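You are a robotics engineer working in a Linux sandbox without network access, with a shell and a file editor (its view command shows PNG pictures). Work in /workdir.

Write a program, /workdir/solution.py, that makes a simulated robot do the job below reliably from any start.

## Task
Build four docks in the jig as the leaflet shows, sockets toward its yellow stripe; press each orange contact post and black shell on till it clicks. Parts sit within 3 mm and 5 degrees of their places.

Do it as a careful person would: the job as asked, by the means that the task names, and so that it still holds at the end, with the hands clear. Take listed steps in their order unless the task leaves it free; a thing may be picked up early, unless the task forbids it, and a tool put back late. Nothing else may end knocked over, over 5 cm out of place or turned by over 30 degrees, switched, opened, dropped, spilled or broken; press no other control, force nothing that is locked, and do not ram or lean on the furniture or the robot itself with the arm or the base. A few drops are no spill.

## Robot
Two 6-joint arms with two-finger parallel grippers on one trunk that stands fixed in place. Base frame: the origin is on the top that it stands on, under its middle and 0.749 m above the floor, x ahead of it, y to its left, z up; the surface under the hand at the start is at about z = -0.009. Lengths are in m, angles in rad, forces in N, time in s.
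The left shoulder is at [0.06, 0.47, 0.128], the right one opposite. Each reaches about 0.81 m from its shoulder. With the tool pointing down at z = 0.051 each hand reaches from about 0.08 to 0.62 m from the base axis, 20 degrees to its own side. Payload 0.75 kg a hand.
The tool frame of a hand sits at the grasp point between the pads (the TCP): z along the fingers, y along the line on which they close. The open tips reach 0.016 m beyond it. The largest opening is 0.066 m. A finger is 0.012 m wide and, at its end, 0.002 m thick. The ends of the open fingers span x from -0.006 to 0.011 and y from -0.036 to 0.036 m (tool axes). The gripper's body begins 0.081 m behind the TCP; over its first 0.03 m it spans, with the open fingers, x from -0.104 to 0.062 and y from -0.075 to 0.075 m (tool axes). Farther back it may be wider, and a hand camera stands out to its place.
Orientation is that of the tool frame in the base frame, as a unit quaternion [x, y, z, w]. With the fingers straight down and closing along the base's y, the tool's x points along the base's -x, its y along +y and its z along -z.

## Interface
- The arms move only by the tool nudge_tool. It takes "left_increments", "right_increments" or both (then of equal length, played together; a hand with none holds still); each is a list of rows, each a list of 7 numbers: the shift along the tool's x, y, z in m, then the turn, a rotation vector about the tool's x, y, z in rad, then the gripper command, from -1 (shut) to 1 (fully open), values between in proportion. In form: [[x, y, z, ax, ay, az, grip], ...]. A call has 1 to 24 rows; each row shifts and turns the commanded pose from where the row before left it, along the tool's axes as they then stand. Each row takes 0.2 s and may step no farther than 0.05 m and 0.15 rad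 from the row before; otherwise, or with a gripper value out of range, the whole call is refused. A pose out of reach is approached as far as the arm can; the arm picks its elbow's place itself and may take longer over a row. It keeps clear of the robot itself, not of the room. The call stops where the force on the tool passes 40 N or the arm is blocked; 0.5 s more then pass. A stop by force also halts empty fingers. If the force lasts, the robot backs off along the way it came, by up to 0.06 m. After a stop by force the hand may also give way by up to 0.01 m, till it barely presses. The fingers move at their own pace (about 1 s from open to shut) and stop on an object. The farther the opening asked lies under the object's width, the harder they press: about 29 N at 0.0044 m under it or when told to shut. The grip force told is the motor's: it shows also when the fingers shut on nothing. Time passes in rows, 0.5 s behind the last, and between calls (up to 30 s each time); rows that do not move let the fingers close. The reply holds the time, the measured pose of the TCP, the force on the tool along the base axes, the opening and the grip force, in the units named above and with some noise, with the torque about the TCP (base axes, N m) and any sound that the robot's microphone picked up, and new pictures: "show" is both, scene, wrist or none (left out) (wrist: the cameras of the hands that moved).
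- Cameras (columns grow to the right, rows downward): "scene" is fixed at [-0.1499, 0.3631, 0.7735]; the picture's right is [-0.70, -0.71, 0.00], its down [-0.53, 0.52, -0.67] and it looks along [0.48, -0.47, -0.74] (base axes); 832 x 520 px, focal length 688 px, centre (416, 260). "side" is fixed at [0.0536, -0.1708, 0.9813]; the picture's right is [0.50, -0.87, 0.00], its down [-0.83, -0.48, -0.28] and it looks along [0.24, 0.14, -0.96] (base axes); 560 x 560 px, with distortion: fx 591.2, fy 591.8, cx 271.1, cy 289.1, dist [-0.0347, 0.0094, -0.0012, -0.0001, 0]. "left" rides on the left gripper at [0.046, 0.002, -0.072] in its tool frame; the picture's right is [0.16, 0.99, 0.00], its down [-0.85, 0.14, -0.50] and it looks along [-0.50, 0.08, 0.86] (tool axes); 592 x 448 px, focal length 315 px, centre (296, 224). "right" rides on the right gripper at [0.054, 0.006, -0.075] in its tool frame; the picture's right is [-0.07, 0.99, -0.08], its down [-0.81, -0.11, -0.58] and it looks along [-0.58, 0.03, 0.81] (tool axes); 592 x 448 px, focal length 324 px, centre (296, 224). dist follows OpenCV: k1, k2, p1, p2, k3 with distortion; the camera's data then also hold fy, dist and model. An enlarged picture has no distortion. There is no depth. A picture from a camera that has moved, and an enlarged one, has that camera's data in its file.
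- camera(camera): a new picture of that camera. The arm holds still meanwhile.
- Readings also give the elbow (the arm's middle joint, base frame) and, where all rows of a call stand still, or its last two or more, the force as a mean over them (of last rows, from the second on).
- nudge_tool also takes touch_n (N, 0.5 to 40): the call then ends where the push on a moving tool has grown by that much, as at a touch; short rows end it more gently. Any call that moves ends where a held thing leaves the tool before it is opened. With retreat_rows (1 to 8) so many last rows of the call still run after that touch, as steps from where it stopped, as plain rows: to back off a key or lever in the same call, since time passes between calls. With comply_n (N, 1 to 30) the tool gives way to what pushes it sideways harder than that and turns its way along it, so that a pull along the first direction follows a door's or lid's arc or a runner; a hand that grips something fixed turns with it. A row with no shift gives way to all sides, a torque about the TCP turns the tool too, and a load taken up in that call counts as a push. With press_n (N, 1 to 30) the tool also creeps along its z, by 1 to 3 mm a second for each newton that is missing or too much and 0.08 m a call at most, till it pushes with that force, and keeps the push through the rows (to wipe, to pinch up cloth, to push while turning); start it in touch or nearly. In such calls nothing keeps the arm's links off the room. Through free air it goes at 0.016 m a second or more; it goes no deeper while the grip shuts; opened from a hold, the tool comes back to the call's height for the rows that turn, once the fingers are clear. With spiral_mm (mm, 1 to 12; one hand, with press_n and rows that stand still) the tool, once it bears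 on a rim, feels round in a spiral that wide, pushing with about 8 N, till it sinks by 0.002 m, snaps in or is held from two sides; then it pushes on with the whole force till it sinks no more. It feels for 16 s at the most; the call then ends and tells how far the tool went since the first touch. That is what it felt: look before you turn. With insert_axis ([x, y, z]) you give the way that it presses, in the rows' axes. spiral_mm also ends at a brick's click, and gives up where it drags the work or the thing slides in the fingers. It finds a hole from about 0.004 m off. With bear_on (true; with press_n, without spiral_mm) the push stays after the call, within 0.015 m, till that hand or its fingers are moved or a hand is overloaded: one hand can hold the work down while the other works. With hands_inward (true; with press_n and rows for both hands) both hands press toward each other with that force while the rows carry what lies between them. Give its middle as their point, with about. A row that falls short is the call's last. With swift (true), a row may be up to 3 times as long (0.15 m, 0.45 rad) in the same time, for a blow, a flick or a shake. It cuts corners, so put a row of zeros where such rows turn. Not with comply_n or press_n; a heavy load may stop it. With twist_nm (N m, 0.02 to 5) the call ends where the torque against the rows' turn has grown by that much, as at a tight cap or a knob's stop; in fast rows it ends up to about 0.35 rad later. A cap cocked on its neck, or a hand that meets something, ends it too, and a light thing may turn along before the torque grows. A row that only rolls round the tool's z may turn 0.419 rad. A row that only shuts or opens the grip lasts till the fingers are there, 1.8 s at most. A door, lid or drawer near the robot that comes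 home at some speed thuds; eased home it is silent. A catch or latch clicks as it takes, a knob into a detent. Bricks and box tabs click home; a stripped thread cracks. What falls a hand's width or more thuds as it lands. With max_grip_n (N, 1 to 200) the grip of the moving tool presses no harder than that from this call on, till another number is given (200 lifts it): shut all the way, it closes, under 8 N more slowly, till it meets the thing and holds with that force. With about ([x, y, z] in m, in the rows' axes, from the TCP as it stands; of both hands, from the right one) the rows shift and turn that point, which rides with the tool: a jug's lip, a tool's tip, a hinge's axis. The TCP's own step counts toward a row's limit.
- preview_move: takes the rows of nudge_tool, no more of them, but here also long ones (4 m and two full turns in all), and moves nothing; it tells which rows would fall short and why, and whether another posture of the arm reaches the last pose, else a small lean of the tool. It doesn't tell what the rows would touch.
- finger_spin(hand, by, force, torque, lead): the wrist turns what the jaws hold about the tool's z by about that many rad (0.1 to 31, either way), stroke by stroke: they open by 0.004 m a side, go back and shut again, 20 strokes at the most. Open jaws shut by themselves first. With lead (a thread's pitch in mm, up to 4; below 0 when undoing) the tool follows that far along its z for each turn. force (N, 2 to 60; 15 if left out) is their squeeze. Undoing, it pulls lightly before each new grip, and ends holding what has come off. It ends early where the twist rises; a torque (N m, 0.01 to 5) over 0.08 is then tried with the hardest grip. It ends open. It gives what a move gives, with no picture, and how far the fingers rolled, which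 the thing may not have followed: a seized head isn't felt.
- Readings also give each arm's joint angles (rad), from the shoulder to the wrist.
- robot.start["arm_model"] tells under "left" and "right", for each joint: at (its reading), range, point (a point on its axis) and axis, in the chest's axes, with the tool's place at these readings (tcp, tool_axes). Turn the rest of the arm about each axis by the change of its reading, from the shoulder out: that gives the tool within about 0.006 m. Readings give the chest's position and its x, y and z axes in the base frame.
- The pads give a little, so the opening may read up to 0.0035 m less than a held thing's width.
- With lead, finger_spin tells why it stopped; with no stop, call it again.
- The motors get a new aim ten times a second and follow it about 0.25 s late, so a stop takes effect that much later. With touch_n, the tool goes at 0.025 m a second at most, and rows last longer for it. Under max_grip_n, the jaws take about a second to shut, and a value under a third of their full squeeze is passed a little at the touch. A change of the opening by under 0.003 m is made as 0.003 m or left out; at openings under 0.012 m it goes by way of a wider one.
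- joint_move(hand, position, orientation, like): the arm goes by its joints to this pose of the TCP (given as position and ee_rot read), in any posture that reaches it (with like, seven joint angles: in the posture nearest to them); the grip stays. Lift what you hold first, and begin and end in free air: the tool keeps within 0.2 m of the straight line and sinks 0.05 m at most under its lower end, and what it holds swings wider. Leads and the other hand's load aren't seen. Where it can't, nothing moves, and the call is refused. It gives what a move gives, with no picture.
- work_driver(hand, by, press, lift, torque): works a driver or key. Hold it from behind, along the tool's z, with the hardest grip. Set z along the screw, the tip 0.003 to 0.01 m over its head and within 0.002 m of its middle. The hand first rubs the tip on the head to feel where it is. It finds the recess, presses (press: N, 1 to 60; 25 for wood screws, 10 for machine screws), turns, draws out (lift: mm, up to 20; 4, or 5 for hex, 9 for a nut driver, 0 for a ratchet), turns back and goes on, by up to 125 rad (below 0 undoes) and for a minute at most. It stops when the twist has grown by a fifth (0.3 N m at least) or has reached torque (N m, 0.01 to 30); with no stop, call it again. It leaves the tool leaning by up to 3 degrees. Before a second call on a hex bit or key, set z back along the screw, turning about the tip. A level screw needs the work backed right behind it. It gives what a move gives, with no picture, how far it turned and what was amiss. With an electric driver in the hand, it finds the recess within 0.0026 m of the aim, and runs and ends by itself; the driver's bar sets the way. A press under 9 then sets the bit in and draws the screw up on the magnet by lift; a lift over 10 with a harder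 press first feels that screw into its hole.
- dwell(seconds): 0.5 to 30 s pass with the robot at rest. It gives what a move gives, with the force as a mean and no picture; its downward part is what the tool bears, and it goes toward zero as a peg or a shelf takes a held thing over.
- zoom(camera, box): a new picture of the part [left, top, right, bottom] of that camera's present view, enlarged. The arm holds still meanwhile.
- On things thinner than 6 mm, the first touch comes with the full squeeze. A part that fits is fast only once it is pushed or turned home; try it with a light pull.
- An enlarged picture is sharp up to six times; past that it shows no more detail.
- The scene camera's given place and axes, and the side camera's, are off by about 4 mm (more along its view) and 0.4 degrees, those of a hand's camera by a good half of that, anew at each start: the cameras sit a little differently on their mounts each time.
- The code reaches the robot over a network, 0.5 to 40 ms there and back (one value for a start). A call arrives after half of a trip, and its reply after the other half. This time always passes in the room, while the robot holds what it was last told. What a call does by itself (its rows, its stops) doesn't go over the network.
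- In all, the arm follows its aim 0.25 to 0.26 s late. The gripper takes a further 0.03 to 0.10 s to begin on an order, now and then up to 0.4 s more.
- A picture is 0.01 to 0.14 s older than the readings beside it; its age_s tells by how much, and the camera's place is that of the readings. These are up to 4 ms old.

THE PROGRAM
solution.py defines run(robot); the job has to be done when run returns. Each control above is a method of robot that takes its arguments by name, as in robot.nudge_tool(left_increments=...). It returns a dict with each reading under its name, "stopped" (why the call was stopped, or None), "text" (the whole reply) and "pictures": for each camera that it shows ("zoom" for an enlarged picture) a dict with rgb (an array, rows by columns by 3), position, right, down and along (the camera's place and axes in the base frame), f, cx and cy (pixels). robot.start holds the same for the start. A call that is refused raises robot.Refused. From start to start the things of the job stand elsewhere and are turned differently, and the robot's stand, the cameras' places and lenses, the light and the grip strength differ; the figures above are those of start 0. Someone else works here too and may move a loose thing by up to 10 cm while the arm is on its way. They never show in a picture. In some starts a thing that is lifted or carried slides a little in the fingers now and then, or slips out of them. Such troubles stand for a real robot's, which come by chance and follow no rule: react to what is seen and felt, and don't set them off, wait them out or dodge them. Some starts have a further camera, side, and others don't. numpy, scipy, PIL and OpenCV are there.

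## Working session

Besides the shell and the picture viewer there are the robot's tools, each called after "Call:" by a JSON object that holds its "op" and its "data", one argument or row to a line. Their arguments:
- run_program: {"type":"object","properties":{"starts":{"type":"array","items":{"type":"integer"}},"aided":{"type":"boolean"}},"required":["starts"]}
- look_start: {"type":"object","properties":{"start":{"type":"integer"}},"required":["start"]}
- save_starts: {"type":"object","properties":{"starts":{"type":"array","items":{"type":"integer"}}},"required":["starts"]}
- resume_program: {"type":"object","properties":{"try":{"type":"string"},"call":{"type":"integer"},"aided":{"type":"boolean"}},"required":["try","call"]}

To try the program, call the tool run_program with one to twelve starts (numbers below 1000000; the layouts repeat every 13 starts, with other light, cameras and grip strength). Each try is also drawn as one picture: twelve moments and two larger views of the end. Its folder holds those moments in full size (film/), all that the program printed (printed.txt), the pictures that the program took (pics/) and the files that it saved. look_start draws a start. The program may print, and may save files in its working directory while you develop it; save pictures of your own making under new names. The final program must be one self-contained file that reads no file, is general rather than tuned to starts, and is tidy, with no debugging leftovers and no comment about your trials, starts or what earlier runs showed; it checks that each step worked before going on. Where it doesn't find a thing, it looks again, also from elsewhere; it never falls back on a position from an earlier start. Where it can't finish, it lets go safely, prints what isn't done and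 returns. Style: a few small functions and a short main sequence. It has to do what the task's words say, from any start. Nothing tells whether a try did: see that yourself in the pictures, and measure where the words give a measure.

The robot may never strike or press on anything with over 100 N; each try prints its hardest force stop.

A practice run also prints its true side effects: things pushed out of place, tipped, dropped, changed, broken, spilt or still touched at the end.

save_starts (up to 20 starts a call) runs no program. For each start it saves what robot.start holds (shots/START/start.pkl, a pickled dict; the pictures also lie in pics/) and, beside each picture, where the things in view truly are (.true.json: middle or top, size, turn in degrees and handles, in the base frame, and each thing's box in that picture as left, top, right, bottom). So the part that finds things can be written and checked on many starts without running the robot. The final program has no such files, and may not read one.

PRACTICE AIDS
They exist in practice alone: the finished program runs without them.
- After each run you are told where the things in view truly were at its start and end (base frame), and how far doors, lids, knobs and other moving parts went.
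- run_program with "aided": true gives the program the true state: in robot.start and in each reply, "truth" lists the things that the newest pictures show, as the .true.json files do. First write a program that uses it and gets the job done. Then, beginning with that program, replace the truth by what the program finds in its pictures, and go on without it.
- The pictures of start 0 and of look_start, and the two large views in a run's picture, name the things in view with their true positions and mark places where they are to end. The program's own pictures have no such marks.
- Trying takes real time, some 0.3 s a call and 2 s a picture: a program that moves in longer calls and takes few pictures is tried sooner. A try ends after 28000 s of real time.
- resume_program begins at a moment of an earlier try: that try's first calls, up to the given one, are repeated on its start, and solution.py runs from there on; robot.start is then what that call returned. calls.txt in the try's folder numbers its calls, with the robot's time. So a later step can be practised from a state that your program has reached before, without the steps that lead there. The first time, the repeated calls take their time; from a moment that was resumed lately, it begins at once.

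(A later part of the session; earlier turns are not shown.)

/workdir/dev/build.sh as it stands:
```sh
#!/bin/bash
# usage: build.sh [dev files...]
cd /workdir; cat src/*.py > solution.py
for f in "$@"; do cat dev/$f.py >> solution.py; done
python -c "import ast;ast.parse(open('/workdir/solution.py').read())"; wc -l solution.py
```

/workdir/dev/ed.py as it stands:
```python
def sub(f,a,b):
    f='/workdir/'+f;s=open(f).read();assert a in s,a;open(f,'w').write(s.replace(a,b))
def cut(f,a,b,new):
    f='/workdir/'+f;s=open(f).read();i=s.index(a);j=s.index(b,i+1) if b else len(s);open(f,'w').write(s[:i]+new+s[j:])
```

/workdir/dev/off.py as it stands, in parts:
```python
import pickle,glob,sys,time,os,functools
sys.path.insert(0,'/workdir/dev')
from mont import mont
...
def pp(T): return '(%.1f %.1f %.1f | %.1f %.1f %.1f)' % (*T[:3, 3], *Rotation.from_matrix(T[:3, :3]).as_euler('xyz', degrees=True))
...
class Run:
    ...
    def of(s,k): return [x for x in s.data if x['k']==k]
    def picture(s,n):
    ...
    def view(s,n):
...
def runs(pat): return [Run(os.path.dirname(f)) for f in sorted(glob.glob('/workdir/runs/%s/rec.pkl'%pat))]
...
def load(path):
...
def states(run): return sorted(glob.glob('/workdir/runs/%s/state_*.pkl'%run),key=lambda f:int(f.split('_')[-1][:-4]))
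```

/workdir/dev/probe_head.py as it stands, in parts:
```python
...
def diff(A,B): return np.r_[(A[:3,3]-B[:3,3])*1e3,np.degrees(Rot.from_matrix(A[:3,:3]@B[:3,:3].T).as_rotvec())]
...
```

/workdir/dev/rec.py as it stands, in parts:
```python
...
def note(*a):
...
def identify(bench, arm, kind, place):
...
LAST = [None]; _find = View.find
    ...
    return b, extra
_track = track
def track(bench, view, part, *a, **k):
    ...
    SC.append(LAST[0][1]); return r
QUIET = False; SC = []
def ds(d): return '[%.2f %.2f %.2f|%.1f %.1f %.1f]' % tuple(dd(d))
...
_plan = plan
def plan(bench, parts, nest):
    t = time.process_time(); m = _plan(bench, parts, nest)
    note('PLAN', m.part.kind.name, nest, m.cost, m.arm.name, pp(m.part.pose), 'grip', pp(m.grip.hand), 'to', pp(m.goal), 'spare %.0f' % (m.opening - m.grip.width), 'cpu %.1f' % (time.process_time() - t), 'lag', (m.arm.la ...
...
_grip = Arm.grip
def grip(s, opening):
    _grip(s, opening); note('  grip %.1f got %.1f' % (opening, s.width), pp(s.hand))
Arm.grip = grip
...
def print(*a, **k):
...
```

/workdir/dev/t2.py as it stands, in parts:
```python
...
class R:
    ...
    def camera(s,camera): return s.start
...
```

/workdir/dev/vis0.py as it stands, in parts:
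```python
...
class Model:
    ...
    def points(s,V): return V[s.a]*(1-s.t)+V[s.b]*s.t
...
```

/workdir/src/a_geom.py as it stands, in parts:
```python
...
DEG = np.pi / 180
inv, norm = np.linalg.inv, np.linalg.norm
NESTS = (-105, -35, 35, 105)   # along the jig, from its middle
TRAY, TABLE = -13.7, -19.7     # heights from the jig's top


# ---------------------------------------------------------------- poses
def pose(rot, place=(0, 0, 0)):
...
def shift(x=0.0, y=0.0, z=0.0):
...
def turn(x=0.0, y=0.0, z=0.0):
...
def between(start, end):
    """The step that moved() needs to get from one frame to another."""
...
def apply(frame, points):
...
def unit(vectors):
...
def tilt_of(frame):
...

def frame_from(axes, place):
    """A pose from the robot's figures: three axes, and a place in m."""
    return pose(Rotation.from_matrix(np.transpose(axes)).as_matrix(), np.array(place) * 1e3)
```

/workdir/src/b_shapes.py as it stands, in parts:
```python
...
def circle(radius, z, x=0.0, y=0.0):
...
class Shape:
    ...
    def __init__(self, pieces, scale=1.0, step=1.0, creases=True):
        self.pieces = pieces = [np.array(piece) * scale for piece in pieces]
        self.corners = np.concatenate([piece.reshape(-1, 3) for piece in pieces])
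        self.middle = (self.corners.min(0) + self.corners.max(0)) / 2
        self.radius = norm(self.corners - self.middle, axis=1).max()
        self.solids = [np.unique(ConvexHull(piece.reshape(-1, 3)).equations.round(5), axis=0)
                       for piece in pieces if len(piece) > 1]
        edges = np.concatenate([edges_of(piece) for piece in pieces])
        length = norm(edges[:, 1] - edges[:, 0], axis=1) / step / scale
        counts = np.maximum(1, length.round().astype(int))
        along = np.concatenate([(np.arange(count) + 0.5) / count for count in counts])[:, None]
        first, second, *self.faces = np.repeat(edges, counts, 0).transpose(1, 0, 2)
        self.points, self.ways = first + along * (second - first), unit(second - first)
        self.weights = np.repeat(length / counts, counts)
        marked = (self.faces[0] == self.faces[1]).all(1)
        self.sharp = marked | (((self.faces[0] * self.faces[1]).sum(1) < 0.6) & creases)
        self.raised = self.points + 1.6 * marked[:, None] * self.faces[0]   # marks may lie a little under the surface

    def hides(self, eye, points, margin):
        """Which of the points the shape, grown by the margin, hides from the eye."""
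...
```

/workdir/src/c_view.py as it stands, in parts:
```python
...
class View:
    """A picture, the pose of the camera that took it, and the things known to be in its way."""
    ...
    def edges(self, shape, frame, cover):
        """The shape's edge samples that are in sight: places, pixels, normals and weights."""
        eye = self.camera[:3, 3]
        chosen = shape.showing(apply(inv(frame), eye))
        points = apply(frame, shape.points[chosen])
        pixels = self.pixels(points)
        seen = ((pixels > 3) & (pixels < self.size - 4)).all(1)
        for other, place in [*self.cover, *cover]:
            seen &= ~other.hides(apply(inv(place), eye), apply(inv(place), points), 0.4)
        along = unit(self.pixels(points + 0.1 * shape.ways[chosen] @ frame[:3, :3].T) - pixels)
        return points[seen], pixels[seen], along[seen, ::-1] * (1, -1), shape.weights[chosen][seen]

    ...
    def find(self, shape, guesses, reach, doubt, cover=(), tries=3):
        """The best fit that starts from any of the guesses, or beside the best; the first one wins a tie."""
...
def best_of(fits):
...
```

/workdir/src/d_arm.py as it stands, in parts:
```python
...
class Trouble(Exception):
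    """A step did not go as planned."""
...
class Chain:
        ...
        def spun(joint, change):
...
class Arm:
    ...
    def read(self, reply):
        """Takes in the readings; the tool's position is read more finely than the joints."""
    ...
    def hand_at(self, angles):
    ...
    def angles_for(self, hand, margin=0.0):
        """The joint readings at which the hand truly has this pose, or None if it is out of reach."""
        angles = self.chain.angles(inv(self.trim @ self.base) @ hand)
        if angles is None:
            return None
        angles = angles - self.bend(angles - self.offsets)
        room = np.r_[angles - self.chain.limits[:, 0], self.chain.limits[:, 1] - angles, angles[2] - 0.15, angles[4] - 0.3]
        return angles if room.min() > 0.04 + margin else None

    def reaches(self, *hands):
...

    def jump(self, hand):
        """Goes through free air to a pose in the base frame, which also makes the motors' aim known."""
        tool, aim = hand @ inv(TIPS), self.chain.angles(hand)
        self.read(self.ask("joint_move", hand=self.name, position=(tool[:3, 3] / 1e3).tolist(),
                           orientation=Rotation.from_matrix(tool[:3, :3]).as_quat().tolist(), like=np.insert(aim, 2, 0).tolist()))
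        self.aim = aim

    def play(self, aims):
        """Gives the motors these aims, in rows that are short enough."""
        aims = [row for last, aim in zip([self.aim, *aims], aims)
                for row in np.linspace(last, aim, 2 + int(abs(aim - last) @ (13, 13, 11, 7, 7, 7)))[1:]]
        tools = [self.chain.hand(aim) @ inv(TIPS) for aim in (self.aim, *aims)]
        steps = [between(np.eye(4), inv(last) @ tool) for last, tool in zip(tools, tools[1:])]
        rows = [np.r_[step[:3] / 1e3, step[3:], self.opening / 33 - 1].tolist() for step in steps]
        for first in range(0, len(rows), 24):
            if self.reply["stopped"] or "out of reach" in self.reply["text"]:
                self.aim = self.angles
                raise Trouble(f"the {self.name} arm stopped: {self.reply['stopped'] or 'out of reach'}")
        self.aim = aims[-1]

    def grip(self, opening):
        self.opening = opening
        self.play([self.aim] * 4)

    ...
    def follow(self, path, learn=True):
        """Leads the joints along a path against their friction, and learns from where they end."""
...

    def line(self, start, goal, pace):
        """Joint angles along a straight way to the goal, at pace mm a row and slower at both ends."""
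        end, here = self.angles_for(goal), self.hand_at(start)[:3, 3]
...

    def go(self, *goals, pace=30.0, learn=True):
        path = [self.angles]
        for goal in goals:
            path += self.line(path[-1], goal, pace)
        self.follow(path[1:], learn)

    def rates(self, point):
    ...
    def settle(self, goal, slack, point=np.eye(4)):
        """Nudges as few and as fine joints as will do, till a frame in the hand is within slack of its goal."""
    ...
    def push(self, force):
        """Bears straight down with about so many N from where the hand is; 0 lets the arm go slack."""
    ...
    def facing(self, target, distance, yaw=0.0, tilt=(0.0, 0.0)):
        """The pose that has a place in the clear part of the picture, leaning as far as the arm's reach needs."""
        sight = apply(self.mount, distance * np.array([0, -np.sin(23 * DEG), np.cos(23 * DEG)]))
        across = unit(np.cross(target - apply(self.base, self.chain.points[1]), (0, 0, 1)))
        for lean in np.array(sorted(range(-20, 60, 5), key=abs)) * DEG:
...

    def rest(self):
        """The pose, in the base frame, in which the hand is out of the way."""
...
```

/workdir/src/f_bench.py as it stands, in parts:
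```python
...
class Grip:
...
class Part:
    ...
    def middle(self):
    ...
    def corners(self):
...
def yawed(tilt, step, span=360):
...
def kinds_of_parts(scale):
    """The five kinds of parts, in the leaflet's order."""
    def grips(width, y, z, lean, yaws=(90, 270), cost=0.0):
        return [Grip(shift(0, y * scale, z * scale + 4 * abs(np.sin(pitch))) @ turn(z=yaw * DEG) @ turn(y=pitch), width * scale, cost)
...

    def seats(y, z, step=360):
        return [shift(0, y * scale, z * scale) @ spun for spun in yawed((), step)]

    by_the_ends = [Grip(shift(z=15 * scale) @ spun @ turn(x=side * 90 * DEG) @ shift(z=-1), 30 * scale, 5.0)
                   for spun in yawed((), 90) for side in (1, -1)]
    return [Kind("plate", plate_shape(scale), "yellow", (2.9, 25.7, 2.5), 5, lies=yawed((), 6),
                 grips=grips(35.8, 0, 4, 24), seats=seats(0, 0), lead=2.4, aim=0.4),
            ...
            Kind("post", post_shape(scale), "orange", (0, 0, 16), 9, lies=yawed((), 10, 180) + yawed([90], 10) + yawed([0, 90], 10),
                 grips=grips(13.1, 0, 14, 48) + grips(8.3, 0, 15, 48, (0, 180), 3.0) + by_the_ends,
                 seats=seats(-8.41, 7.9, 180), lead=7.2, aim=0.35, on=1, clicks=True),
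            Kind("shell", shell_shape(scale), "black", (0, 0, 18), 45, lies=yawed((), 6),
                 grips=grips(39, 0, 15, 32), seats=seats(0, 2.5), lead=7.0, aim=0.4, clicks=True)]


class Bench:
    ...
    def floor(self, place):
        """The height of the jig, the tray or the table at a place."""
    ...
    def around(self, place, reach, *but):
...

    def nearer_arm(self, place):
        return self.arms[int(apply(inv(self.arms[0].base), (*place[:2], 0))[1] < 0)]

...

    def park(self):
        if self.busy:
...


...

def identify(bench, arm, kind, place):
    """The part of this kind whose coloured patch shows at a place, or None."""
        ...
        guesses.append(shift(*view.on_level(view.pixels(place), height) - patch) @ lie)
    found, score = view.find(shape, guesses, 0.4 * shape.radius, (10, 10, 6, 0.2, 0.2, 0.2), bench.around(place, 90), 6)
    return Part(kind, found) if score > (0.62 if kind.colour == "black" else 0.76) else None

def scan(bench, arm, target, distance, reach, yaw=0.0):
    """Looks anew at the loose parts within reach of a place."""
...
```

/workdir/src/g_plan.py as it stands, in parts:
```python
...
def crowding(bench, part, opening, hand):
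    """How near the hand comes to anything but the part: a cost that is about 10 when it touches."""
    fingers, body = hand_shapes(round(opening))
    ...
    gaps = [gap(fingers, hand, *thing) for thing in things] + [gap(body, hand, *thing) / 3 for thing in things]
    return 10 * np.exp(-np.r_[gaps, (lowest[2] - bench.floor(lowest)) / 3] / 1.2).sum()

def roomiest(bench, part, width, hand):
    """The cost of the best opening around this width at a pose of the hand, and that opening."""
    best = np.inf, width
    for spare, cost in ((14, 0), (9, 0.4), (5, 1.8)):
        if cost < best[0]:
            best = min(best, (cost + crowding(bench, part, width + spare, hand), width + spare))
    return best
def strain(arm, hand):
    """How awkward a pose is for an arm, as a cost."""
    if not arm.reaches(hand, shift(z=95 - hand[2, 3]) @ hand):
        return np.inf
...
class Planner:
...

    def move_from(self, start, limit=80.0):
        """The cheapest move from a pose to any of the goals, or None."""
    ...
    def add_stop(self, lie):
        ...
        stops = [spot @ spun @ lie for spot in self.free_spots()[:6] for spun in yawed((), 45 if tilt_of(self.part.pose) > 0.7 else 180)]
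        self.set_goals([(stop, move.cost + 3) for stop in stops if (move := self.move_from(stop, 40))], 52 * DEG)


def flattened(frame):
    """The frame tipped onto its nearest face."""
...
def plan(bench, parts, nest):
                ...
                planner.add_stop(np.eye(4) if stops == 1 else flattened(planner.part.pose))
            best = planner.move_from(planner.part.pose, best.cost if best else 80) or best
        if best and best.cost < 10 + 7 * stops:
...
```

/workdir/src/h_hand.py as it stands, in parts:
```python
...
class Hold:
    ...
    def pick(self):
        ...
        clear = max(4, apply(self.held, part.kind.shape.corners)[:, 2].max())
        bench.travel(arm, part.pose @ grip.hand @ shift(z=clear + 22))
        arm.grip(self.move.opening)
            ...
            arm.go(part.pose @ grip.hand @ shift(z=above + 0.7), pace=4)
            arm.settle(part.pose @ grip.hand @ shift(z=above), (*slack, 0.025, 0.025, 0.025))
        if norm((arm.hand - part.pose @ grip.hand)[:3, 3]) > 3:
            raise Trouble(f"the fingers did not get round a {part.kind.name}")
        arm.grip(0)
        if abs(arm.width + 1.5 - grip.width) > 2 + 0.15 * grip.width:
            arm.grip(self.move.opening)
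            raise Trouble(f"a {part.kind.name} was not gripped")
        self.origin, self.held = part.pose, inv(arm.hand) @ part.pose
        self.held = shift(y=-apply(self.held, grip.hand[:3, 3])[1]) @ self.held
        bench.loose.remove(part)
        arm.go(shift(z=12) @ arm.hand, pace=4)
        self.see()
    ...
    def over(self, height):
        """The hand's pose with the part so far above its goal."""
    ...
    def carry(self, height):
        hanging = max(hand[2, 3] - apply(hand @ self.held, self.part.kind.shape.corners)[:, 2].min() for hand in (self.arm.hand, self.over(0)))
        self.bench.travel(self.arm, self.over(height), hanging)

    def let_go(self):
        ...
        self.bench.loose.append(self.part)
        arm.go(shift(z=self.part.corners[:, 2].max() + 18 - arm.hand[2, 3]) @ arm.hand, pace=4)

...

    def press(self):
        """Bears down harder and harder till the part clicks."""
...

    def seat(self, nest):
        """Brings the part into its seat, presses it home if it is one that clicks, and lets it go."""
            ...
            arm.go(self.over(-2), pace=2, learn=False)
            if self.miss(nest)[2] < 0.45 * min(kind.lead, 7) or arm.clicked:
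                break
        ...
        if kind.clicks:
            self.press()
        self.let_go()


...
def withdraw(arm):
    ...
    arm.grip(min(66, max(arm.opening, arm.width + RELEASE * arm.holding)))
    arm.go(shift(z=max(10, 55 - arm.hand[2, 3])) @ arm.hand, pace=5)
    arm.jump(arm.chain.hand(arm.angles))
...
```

```bash
cd /workdir/dev; cat > e.py <<'EOF'
from ed import *
sub('src/a_geom.py',"# heights from the jig's top\n","# heights from the jig's top\nWALL = 578                     # how far along the jig an elbow may go, for the wall at the table's end\n")
f='src/d_arm.py'
sub(f,'''        room = np.r_[angles - self.chain.limits[:, 0], self.chain.limits[:, 1] - angles, angles[2] - 0.15, angles[4] - 0.3]
        return angles if room.min() > 0.04 + margin else None
''','''        elbow = self.chain.points[1] + 300 * np.sin(angles[1]) * np.array([np.cos(angles[0]), -self.side * np.sin(angles[0]), 0])
        room = np.r_[angles - self.chain.limits[:, 0] - 0.04, self.chain.limits[:, 1] - angles - 0.04,
                     angles[2] - 0.19, angles[4] - 0.34, (WALL - apply(self.base, elbow)[0]) / 150]
        return angles if room.min() > margin else None
''')
sub(f,'''    def jump(self''','''    def eased(self, hand, point=None):
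        """The pose, leaning about its tips or another point as far as the arm's reach needs."""
        point = hand[:3, 3] if point is None else point
        across = unit(np.cross(point - apply(self.base, self.chain.points[1]), (0, 0, 1)))
        for lean in sorted(range(-40, 60, 4), key=abs):
            leaning = shift(*point) @ turn(*across * lean * DEG) @ shift(*-point) @ hand
            if self.reaches(leaning):
                return leaning
        raise Trouble(f"a place is out of the {self.name} arm's reach")

    def jump(self''')
cut(f,'''        across = unit(np.cross(target''','''    def rest''','''        return self.eased(shift(*target) @ turn(*tilt) @ turn(z=np.pi / 2 + yaw) @ shift(*-sight), np.array(target))

''')
sub(f,'in the clear part of the picture, leaning as far as the arm\'s reach needs.','in the clear part of the picture.')
sub(f,'def play(self, aims):','def play(self, aims, **details):')
sub(f,'rows[first:first + 24]}))','rows[first:first + 24]}, **details))')
sub(f,'''    def grip(self, opening):
        self.opening = opening
        self.play([self.aim] * 4)''','''    def grip(self, opening, force=200):
        self.opening = opening
        self.play([self.aim] * 4, max_grip_n=force)''')
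sub(f,'''    def go(self, *goals, pace=30.0, learn=True):
        path = [self.angles]
        for goal in goals:
            path += self.line(path[-1], goal, pace)
        self.follow(path[1:], learn)
''','''    def go(self, goal, pace=30.0, learn=True):
        self.trace(np.array([self.hand[:3, 3], goal[:3, 3]]), goal, pace, learn)

    def lift(self, height):
        self.go(self.eased(shift(z=height - self.hand[2, 3]) @ self.hand), pace=4)
''')
cut(f,'    def line(self','    def go(self','''    def trace(self, way, goal, pace, learn=True):
        """Leads the tips along a way to a pose, at pace mm a row and slower at both ends."""
        start, end = self.angles, self.angles_for(goal)
        if end is None:
            raise Trouble(f"a pose is out of the {self.name} arm's reach")
        gone, level = lengths(way) + 1e-6, lengths(way * (1, 1, 0.02)) + 1e-6
        shares = (1 - np.cos(np.linspace(0, np.pi, int(1.6 * max(gone[-1] / pace, abs(end - start).sum() / 0.1)) + 3)[1:-1])) / 2
        path = []
        for *place, turned in along(np.c_[way, level / level[-1]], gone, shares * gone[-1]):
            hand = pose(self.hand_at(start + turned * (end - start))[:3, :3], place)
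            angles = self.angles_for(hand, -0.03)
            path.append(self.angles_for(self.eased(hand)) if angles is None else angles)
        self.follow([*path, end], learn)

''')
sub('src/a_geom.py','def frame_from','''def lengths(way):
    """How far along a way each of its points lies."""
    return np.r_[0, norm(np.diff(way, axis=0), axis=1).cumsum()]


def along(rows, known, wanted):
    return np.transpose([np.interp(wanted, known, column) for column in np.transpose(rows)])


def frame_from''')
sub('src/b_shapes.py','''        along = np.concatenate''','''        shares = np.concatenate''')
sub('src/b_shapes.py','first + along *','first + shares *')
sub('src/c_view.py','along = unit(self','ways = unit(self')
sub('src/c_view.py','along[seen, ::-1]','ways[seen, ::-1]')
f='src/f_bench.py'
cut(f,'    def grips(width','    def seats(','''    def grips(width, y, z, lean, yaws=(90, 270), rolls=(0,), cost=0.0):
        return [Grip(shift(0, y * scale, z * scale + 4 * abs(np.sin(pitch))) @ turn(z=yaw * DEG) @ turn(x=roll * DEG) @ turn(y=pitch),
                     width * scale, cost + 0.4 * abs(roll))
                for yaw in yaws for roll in rolls for pitch in np.arange(-lean, lean + 1, 8) * DEG]

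    def lying(width, z, spin, closing, depth, cost):
        return [Grip(shift(z=z * scale) @ turn(z=(spin + face) * DEG) @ turn(x=90 * DEG) @ turn(z=(closing + yaw) * DEG) @ shift(z=-depth)
                     @ turn(y=pitch * DEG), width * scale, cost) for face in (0, 180) for yaw in (0, 180) for pitch in (0, -16, 16)]

''')
cut(f,'    by_the_ends = ','    return [Kind','''    lying_post = lying(13.2, 16, 0, 90, 1, 0) + lying(8.5, 16, 90, 90, 1, 0) + lying(31, 16, 0, 0, 1, 2) + lying(31, 16, 90, 0, 1, 2)
''')
sub(f,'grips(13.1, 0, 14, 48) + grips(8.3, 0, 15, 48, (0, 180), 3.0) + by_the_ends','grips(13.2, 0, 14, 48) + grips(8.5, 0, 15, 48, (0, 180), cost=3) + lying_post')
sub(f,'grips(39, 0, 15, 32)','grips(39, 0, 15, 32, rolls=(0, -10, 10))')
cut(f,'    def nearer_arm','    def park','''    def skyline(self, way, reach):
        """The height of what stands within reach of each place on a way."""
        tops = np.full(len(way), 3.0)
        for part in self.parts:
            near = norm(way - part.middle[:2], axis=1) < reach + norm((part.corners - part.middle)[:, :2], axis=1).max()
            tops[near] = np.maximum(tops[near], part.corners[:, 2].max())
        return tops

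    def route(self, start, end, radius):
        """Places 5 mm apart on a short way that carries a thing of this radius past tall things rather than over them."""
        def burden(way):
            return (self.skyline(way, 0.6 * radius) + 8).sum() + 1e3 * (norm(way - self.arms[0].base[:2, 3], axis=1).min() < 160)
        detours = [bends for y in (-75, 75, 125) for bends in ([(end[0], y)], [(start[0], y), (end[0], y)])]
        ways = [np.array([start, *bends, end]) for bends in [[], *detours[:6 if radius else 0]]]
        return min((along(way, lengths(way), np.linspace(0, lengths(way)[-1], 2 + int(lengths(way)[-1] / 5))) for way in ways), key=burden)

    def travel(self, arm, goal, hanging=0.0, radius=0.0):
        """Brings a hand, and what hangs from it, to a pose, once the other hand has made room."""
        if self.busy not in (None, arm):
            self.park()
        self.busy, arm.trim = arm, np.eye(4)
        start, end, lean = arm.hand[:3, 3], goal[:3, 3], max(tilt_of(arm.hand), tilt_of(goal))
        way = self.route(start[:2], end[:2], radius)
        clear = self.skyline(way, max(radius, 20 + max(arm.width, arm.opening) / 2) + 8 + 170 * lean ** 2) + hanging + 14
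        heights = np.maximum((clear - 0.7 * abs(lengths(way)[:, None] - lengths(way))).max(1), np.linspace(start[2], end[2], len(way)))
        if heights[0] > start[2] + 3:
            arm.go(arm.eased(shift(z=heights[0] - start[2]) @ arm.hand), pace=12)
        above = arm.eased(shift(z=heights[-1] - end[2]) @ goal) if heights[-1] > end[2] + 3 else goal
        arm.trace(np.c_[way, heights], above, pace=18)
        if above is not goal:
            arm.go(goal, pace=12)

''')
sub('src/d_arm.py','''gone, level = lengths(way) + 1e-6, lengths(way * (1, 1, 0.02)) + 1e-6''','gone = lengths(way)')
sub('src/d_arm.py','''for *place, turned in along(np.c_[way, level / level[-1]], gone, shares * gone[-1]):
            hand = pose(self.hand_at(start + turned''','''for share, place in zip(shares, along(way, gone, shares * gone[-1])):
            hand = pose(self.hand_at(start + share''')
cut(f,'''    found, score = view.find(shape, guesses, 0.4''','def scan','''    details = 0.4 * shape.radius, (10, 10, 6, 0.2, 0.2, 0.2), bench.around(place, 90), 6
    found, score = view.find(shape, guesses, *details)
    if 0.4 < score < 0.88:
        patch = apply(found, kind.patch)
        tilts = [turn(*lean * DEG * spun[:3, 0]) for spun in yawed((), 45) for lean in (12, 25, 40)]
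        guesses = [shift(*patch) @ tilt @ turn(z=yaw * DEG) @ shift(*-patch) @ found for tilt in [turn(), *tilts] for yaw in (0, -8, 8, 180)]
        found, score = best_of([(found, score), view.find(shape, guesses, *details)])
    if norm(between(found, flattened(found))) * shape.radius < 2:
        found = shift(*apply(found, shape.middle) - apply(flattened(found), shape.middle)) @ flattened(found)
    return Part(kind, found) if score > 0.76 else None


''')
f='src/g_plan.py'
s=open('/workdir/'+f).read();t=s[s.index('def flattened'):s.index('def plan(')];sub(f,t,'')
sub('src/a_geom.py','def lengths',t+'def lengths')
sub(f,'''    return 10 * np.exp(-np.r_[gaps, (lowest[2] - bench.floor(lowest)) / 3] / 1.2).sum()''','''    sight = apply(hand, np.r_[[(-49, 0, 88)], circle(8, 0)])
    hidden = sum(shape.hides(apply(inv(at), sight[0]), apply(inv(at), sight[1:]), 0).mean() for shape, at in things)
    return 10 * np.exp(-np.r_[gaps, (lowest[2] - bench.floor(lowest)) / 3] / 1.2).sum() + 30 * hidden ** 2''')
sub(f,'"""How near the hand comes to anything but the part: a cost that is about 10 when it touches."""','"""How near the hand comes to anything but the part, as a cost that is 10 when it touches; a blocked view costs too."""')
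sub(f,'''    best = np.inf, width
''','''    best, shut = (np.inf, width), crowding(bench, part, width + 1, hand)
''')
sub(f,'''        if cost < best[0]:
            best = min(best, (cost + crowding(bench, part, width + spare, hand), width + spare))''','''        if cost + shut < best[0]:
            best = min(best, (cost + max(shut, crowding(bench, part, width + spare, hand)), width + spare))''')
sub(f,'shift(z=95 - hand[2, 3]) @ hand)','shift(z=32) @ hand, hand @ shift(z=22))')
sub(f,'limit=80.0','limit')
sub(f,'best.cost if best else 80','best.cost if best else 35 + 8 * stops')
sub(f,'self.move_from(stop, 40)','self.move_from(stop, 25)')
f='src/h_hand.py'
sub(f,'bench.travel(arm, part.pose @ grip.hand @ shift(z=clear + 22))','bench.travel(arm, arm.eased(part.pose @ grip.hand @ shift(z=clear + 22)))')
sub(f,'''            arm.settle(part.pose @ grip.hand @ shift(z=above), (*slack''','''            if (inv(part.pose @ grip.hand) @ arm.hand)[2, 3] < above + 6:
                arm.settle(part.pose @ grip.hand @ shift(z=above), (*slack''')
sub(f,'''        arm.grip(0)
        if abs(arm.width + 1.5 - grip.width) > 2 + 0.15 * grip.width:
            arm.grip(self.move.opening)
            raise Trouble(f"a {part.kind.name} was not gripped")
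''','''        for force in (7, 200):
            arm.grip(0, force)
            if abs(arm.width - grip.width) > 2 + 0.15 * grip.width:
                arm.grip(self.move.opening)
                raise Trouble(f"a {part.kind.name} was not gripped")
''')
sub(f,'arm.go(shift(z=12) @ arm.hand, pace=4)','arm.lift(arm.hand[2, 3] + 12)')
sub(f,'self.over(height), hanging)','self.arm.eased(self.over(height)), hanging, self.part.kind.shape.radius)')
sub(f,'arm.go(shift(z=self.part.corners[:, 2].max() + 18 - arm.hand[2, 3]) @ arm.hand, pace=4)','arm.lift(self.part.corners[:, 2].max() + 18)')
sub(f,'arm.go(shift(z=max(10, 55 - arm.hand[2, 3])) @ arm.hand, pace=5)','arm.lift(max(55, arm.hand[2, 3] + 10))')
cut(f,'    def press(self','    def seat(self','''    def press(self, hardest):
        """Bears down harder and harder till the part clicks or the fingers slide."""
        arm, height = self.arm, self.arm.hand[2, 3]
        for force in range(6, hardest + 1, 3):
            if not arm.clicked and arm.hand[2, 3] > height - 4:
                arm.push(force)

    def press_on_top(self):
        """Presses a part that stands in its seat home with the shut fingers."""
        arm, shape = self.arm, self.part.kind.shape
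        top = pose(self.over(0)[:3, :3], apply(self.goal, shape.pieces[0][-1].mean(0)))
        arm.grip(0)
        arm.go(shift(z=9) @ top, pace=4)
        arm.settle(shift(z=9) @ top, (0.5, 0.5, 2, 0.03, 0.03, 0.03))
        arm.go(shift(z=-3) @ top, pace=2, learn=False)
        self.press(30)
        arm.push(0)
        arm.lift(top[2, 3] + 20)
        if not arm.clicked:
            raise Trouble(f"a {self.part.kind.name} did not click")

''')
sub(f,'''            self.press()
        self.let_go()
''','''            self.press(21)
        self.let_go()
        if kind.clicks and not arm.clicked:
            self.press_on_top()
''')
sub(f,'< 0.45 * min(kind.lead, 7)','< min(0.7 * kind.lead - 0.8, 4)')
f='dev/rec.py'
cut(f,'_track = track','QUIET = False','''def tracker(fn, held):
    def call(bench, view, part, *a):
        guess = part.pose; FITS.clear(); r = fn(bench, view, part, *a)
        if held: LAST[0] = [x for x in FITS if x[0] is part.pose][0]
        DATA.append(dict(k='track', n=view.n, kind=part.kind.name, guess=guess, scale=bench.scale, res=LAST[0], cam=view.camera, args=(a[:2], held), parts=[(p.kind.name, p.pose) for p in bench.parts if p is not part and norm(p.middle - part.middle) < 130]))
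        if not QUIET or not r: note('  held' if held else '  track', part.kind.name, pp(LAST[0][0]), LAST[0][1], 'moved', ds(between(guess, LAST[0][0])))
        SC.append(LAST[0][1]); return r
    return call
track, track_held = tracker(track, None), tracker(track_held, True)
import collections
FITS = collections.deque(maxlen=200); _fit = View.fit
def fit(s, *a, **k):
    FITS.append(_fit(s, *a, **k)); return FITS[-1]
View.fit = fit
''')
sub(f,'''def grip(s, opening):
    _grip(s, opening); note(''','''def grip(s, opening, force=200):
    _grip(s, opening, force); note(''')
EOF
python e.py; cd ..; dev/build.sh rec; cd dev; cat > pl.py <<'EOF'
from off import *
for a in sys.argv[1:]:
    run,n,kind,nest=a.split(':');b=load('/workdir/runs/%s/state_%s.pkl'%(run,n) if n else states(run)[0])
    for p in [p for p in b.loose if p.kind.name==kind]:
        t=time.time()
        try: m=plan(b,[p],int(nest));print(run,pp(p.pose),'%.1f'%m.cost,m.arm.name,pp(m.grip.hand),'w%.0f+%.0f'%(m.grip.width,m.opening-m.grip.width),pp(m.goal),'%.0fs'%(time.time()-t))
        except Trouble as e: print(run,pp(p.pose),e,'%.0fs'%(time.time()-t))
EOF
python pl.py 021_start1:688:post:2 021_start2:607:post:2 021_start4::shell:0 021_start4::post:3 021_start3::post:3 021_start5::post:0 021_start0::ring:0; python - <<'EOF'
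from off import *
r=runs('021_start3')[0];b=load(states('021_start3')[-1]);K={k.name:k for k in b.kinds}
for d in r.of('identify'):
    if not d['ok'] and d['n']>400:
        class A:
            def look(s,*a): return r.view(d['n'])
        b.docks=[];b.loose=[Part(K[k],T) for k,T in d['parts']];t=time.time();p=identify(b,A(),K[d['kind']],d['place']);print(d['n'],d['kind'],d['place'],p and pp(p.pose),'%.1f'%(time.time()-t))
EOF
```

```text
1499 solution.py
021_start1 (9.9 87.9 -11.7 | 87.4 1.6 -9.0) 16.2 right (-0.0 -1.0 16.0 | -90.0 90.0 0.0) w13+14 (152.4 -84.3 -15.5 | 90.0 0.0 -9.0) 7s
021_start1 (210.0 -89.1 -17.1 | 88.9 -1.4 -159.8) 15.5 right (-0.0 -1.0 16.0 | -90.0 90.0 0.0) w13+14 (144.5 -85.1 -15.5 | 90.0 -0.0 20.2) 8s
021_start2 (30.5 68.7 -11.2 | 89.3 -1.9 -90.2) 20.9 right (-0.0 -1.0 15.9 | -90.0 0.0 0.0) w31+14 (-70.9 -88.4 -15.4 | 90.0 -0.0 44.8) 7s
021_start2 (154.4 70.6 -10.8 | 91.0 -0.4 74.7) 11.8 right (0.0 0.0 16.9 | 0.0 48.0 90.0) w13+14 (-34.9 0.0 0.0 | 0.0 0.0 180.0) 2s
021_start4 (276.2 140.2 -16.4 | 0.3 0.0 116.6) 3.7 right (0.0 0.0 15.0 | 0.0 0.0 90.0) w39+14 (-105.3 0.0 2.5 | 0.0 0.0 0.0) 0s
021_start4 (225.5 7.5 -15.1 | 0.8 -0.3 162.8) 3.6 right (0.0 0.0 15.0 | 0.0 0.0 90.0) w39+14 (-105.3 0.0 2.5 | 0.0 0.0 0.0) 0s
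021_start4 (302.6 -13.1 -15.5 | -0.1 -0.3 -97.7) 5.9 right (0.0 0.0 16.1 | 0.0 16.0 -90.0) w39+14 (-105.3 0.0 2.5 | 0.0 0.0 0.0) 0s
021_start4 (207.9 91.4 -15.7 | -0.6 0.6 -10.2) 3.1 right (0.0 0.0 15.0 | 0.0 0.0 90.0) w39+14 (-105.3 0.0 2.5 | 0.0 0.0 0.0) 0s
021_start4 (10.4 88.7 -21.4 | -1.2 -1.1 14.3) 3.7 right (0.0 0.0 14.0 | 0.0 0.0 90.0) w13+9 (105.3 -8.4 7.9 | 0.0 0.0 0.0) 0s
021_start4 (135.8 83.4 -16.0 | -1.2 -0.1 14.9) 0.6 right (0.0 0.0 14.0 | 0.0 0.0 90.0) w13+14 (105.3 -8.4 7.9 | 0.0 0.0 0.0) 0s
021_start4 (53.7 87.5 -24.5 | -0.2 0.0 171.9) 11.8 right (0.0 0.0 16.1 | 0.0 16.0 0.0) w9+14 (105.3 -8.4 7.9 | 0.0 0.0 180.0) 1s
021_start4 (214.3 -58.6 -11.8 | 97.0 -4.0 -164.7) 37.1 right (-0.0 -1.0 16.0 | 180.0 -74.0 90.0) w13+5 (-136.6 -108.1 -15.5 | 90.0 -0.0 -119.5) 4s
021_start3 (133.5 122.7 -12.1 | 90.8 0.6 -27.3) 16.9 right (0.0 0.0 17.2 | 0.0 48.0 90.0) w13+14 (35.5 0.0 0.0 | 0.0 0.0 -135.0) 2s
021_start3 (16.9 69.1 -16.5 | 0.8 -0.2 168.0) 0.9 right (0.0 0.0 14.2 | 0.0 0.0 -90.0) w13+14 (106.5 -8.5 8.0 | 0.0 0.0 180.0) 0s
021_start3 (157.6 62.2 -15.7 | 87.3 2.9 151.0) 25.2 right (-0.0 -1.0 16.2 | -90.0 0.0 0.0) w31+5 (147.7 -86.0 -15.7 | 90.0 0.0 16.1) 6s
021_start3 (127.2 59.0 -20.3 | 85.8 -1.5 145.8) 21.9 right (-0.0 -1.0 16.2 | -90.0 -90.0 0.0) w13+5 (168.0 -98.4 -15.7 | 90.0 -0.0 -79.3) 6s
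021_start5 (-6.3 112.5 -12.5 | 88.5 0.3 90.1) 19.5 left (-0.0 -1.0 16.8 | -180.0 74.0 -90.0) w14+14 (-145.9 -93.3 -16.3 | 90.0 0.0 -44.9) 6s
021_start5 (163.8 122.2 -10.7 | 90.4 -1.0 -70.5) 16.5 right (-0.0 -1.0 16.8 | -90.0 90.0 0.0) w14+9 (164.9 -90.1 -16.3 | 90.0 -0.0 -25.5) 6s
021_start5 (97.8 103.3 -13.8 | 0.6 0.1 16.7) 4.2 right (0.0 0.0 15.3 | 0.0 -8.0 90.0) w14+14 (-110.4 -8.8 8.3 | 0.0 0.0 0.0) 0s
021_start5 (132.9 87.7 -24.2 | 0.7 -0.0 1.4) 10.1 right (0.0 0.0 16.3 | 0.0 8.0 0.0) w9+14 (-110.4 -8.8 8.3 | 0.0 0.0 0.0) 1s
021_start0 (-171.1 81.6 -14.0 | 0.3 -0.2 3.0) 1.0 left (0.0 0.0 3.0 | 0.0 0.0 30.0) w18+14 (-105.4 10.6 6.7 | 0.0 0.0 60.0) 0s
021_start0 (-108.3 86.6 -9.9 | 0.0 0.1 0.5) 1.9 left (0.0 0.0 3.0 | 0.0 0.0 90.0) w18+14 (-105.4 10.6 6.7 | 0.0 0.0 0.0) 1s
021_start0 (-37.2 90.3 -13.9 | 0.3 -0.2 -0.8) 2.0 left (0.0 0.0 3.0 | 0.0 0.0 150.0) w18+14 (-105.4 10.6 6.7 | 0.0 0.0 -60.0) 0s
021_start0 (-78.1 73.5 -13.6 | 0.1 0.3 3.6) 1.8 left (0.0 0.0 3.0 | 0.0 0.0 60.0) w18+9 (-105.4 10.6 6.7 | 0.0 0.0 30.0) 1s
409 plate [-158.56   42.78  -11.2 ] (-159.9 13.8 -7.7 | -0.3 -24.6 0.2) 2.3
417 plate [-161.14   38.57  -11.2 ] (-159.3 13.2 -6.2 | -0.6 -24.9 0.1) 1.8
425 plate [-155.63   42.14  -11.2 ] (-158.1 13.5 -8.0 | -0.4 -25.2 0.1) 2.1
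457 plate [-161.85   42.72  -11.2 ] (-159.4 14.7 -7.5 | -0.3 -24.9 0.1) 2.1
465 plate [-160.07   43.14  -11.2 ] (-160.6 14.1 -7.9 | -0.2 -24.7 -0.0) 2.1<sys>:0: UserWarning: Gimbal lock detected. Setting third angle to zero since it is not possible to uniquely determine all angles.
```

```bash
cd /workdir/dev; cat > e.py <<'EOF'
from ed import *
f='src/f_bench.py'
cut(f,'    if norm(between(found, flattened','def scan','''    return Part(kind, grounded(bench, shape, found, view.camera[:3, 3])) if score > 0.76 else None


''')
sub(f,'def identify(','''def grounded(bench, shape, frame, eye):
    """A pose seen from the eye, laid flat if it nearly is, and brought nearer if it lies under the floor."""
    middle = apply(frame, shape.middle)
    if norm(between(frame, flattened(frame))) * shape.radius < 2:
        frame = pose(flattened(frame)[:3, :3], middle) @ shift(*-shape.middle)
    sunk = max(bench.floor(corner) - corner[2] for corner in apply(frame, shape.corners))
    sunk = np.clip(min(sunk, TRAY * bench.scale - apply(frame, shape.corners)[:, 2].min()), 0, 12)
    return shift(*(eye - middle) * sunk / (eye - middle)[2]) @ frame


def identify(''')
sub(f,'''    sunk = max(bench.floor(corner) - corner[2] for corner in apply(frame, shape.corners))
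    sunk = np.clip(min(sunk, TRAY * bench.scale - apply(frame, shape.corners)[:, 2].min()), 0, 12)
''','''    corners = apply(frame, shape.corners)
    sunk = np.clip(min(map(bench.floor, corners)) - corners[:, 2].min(), 0, 12)
''')
EOF
python e.py; cd ..; dev/build.sh rec
```

```text
1507 solution.py
```

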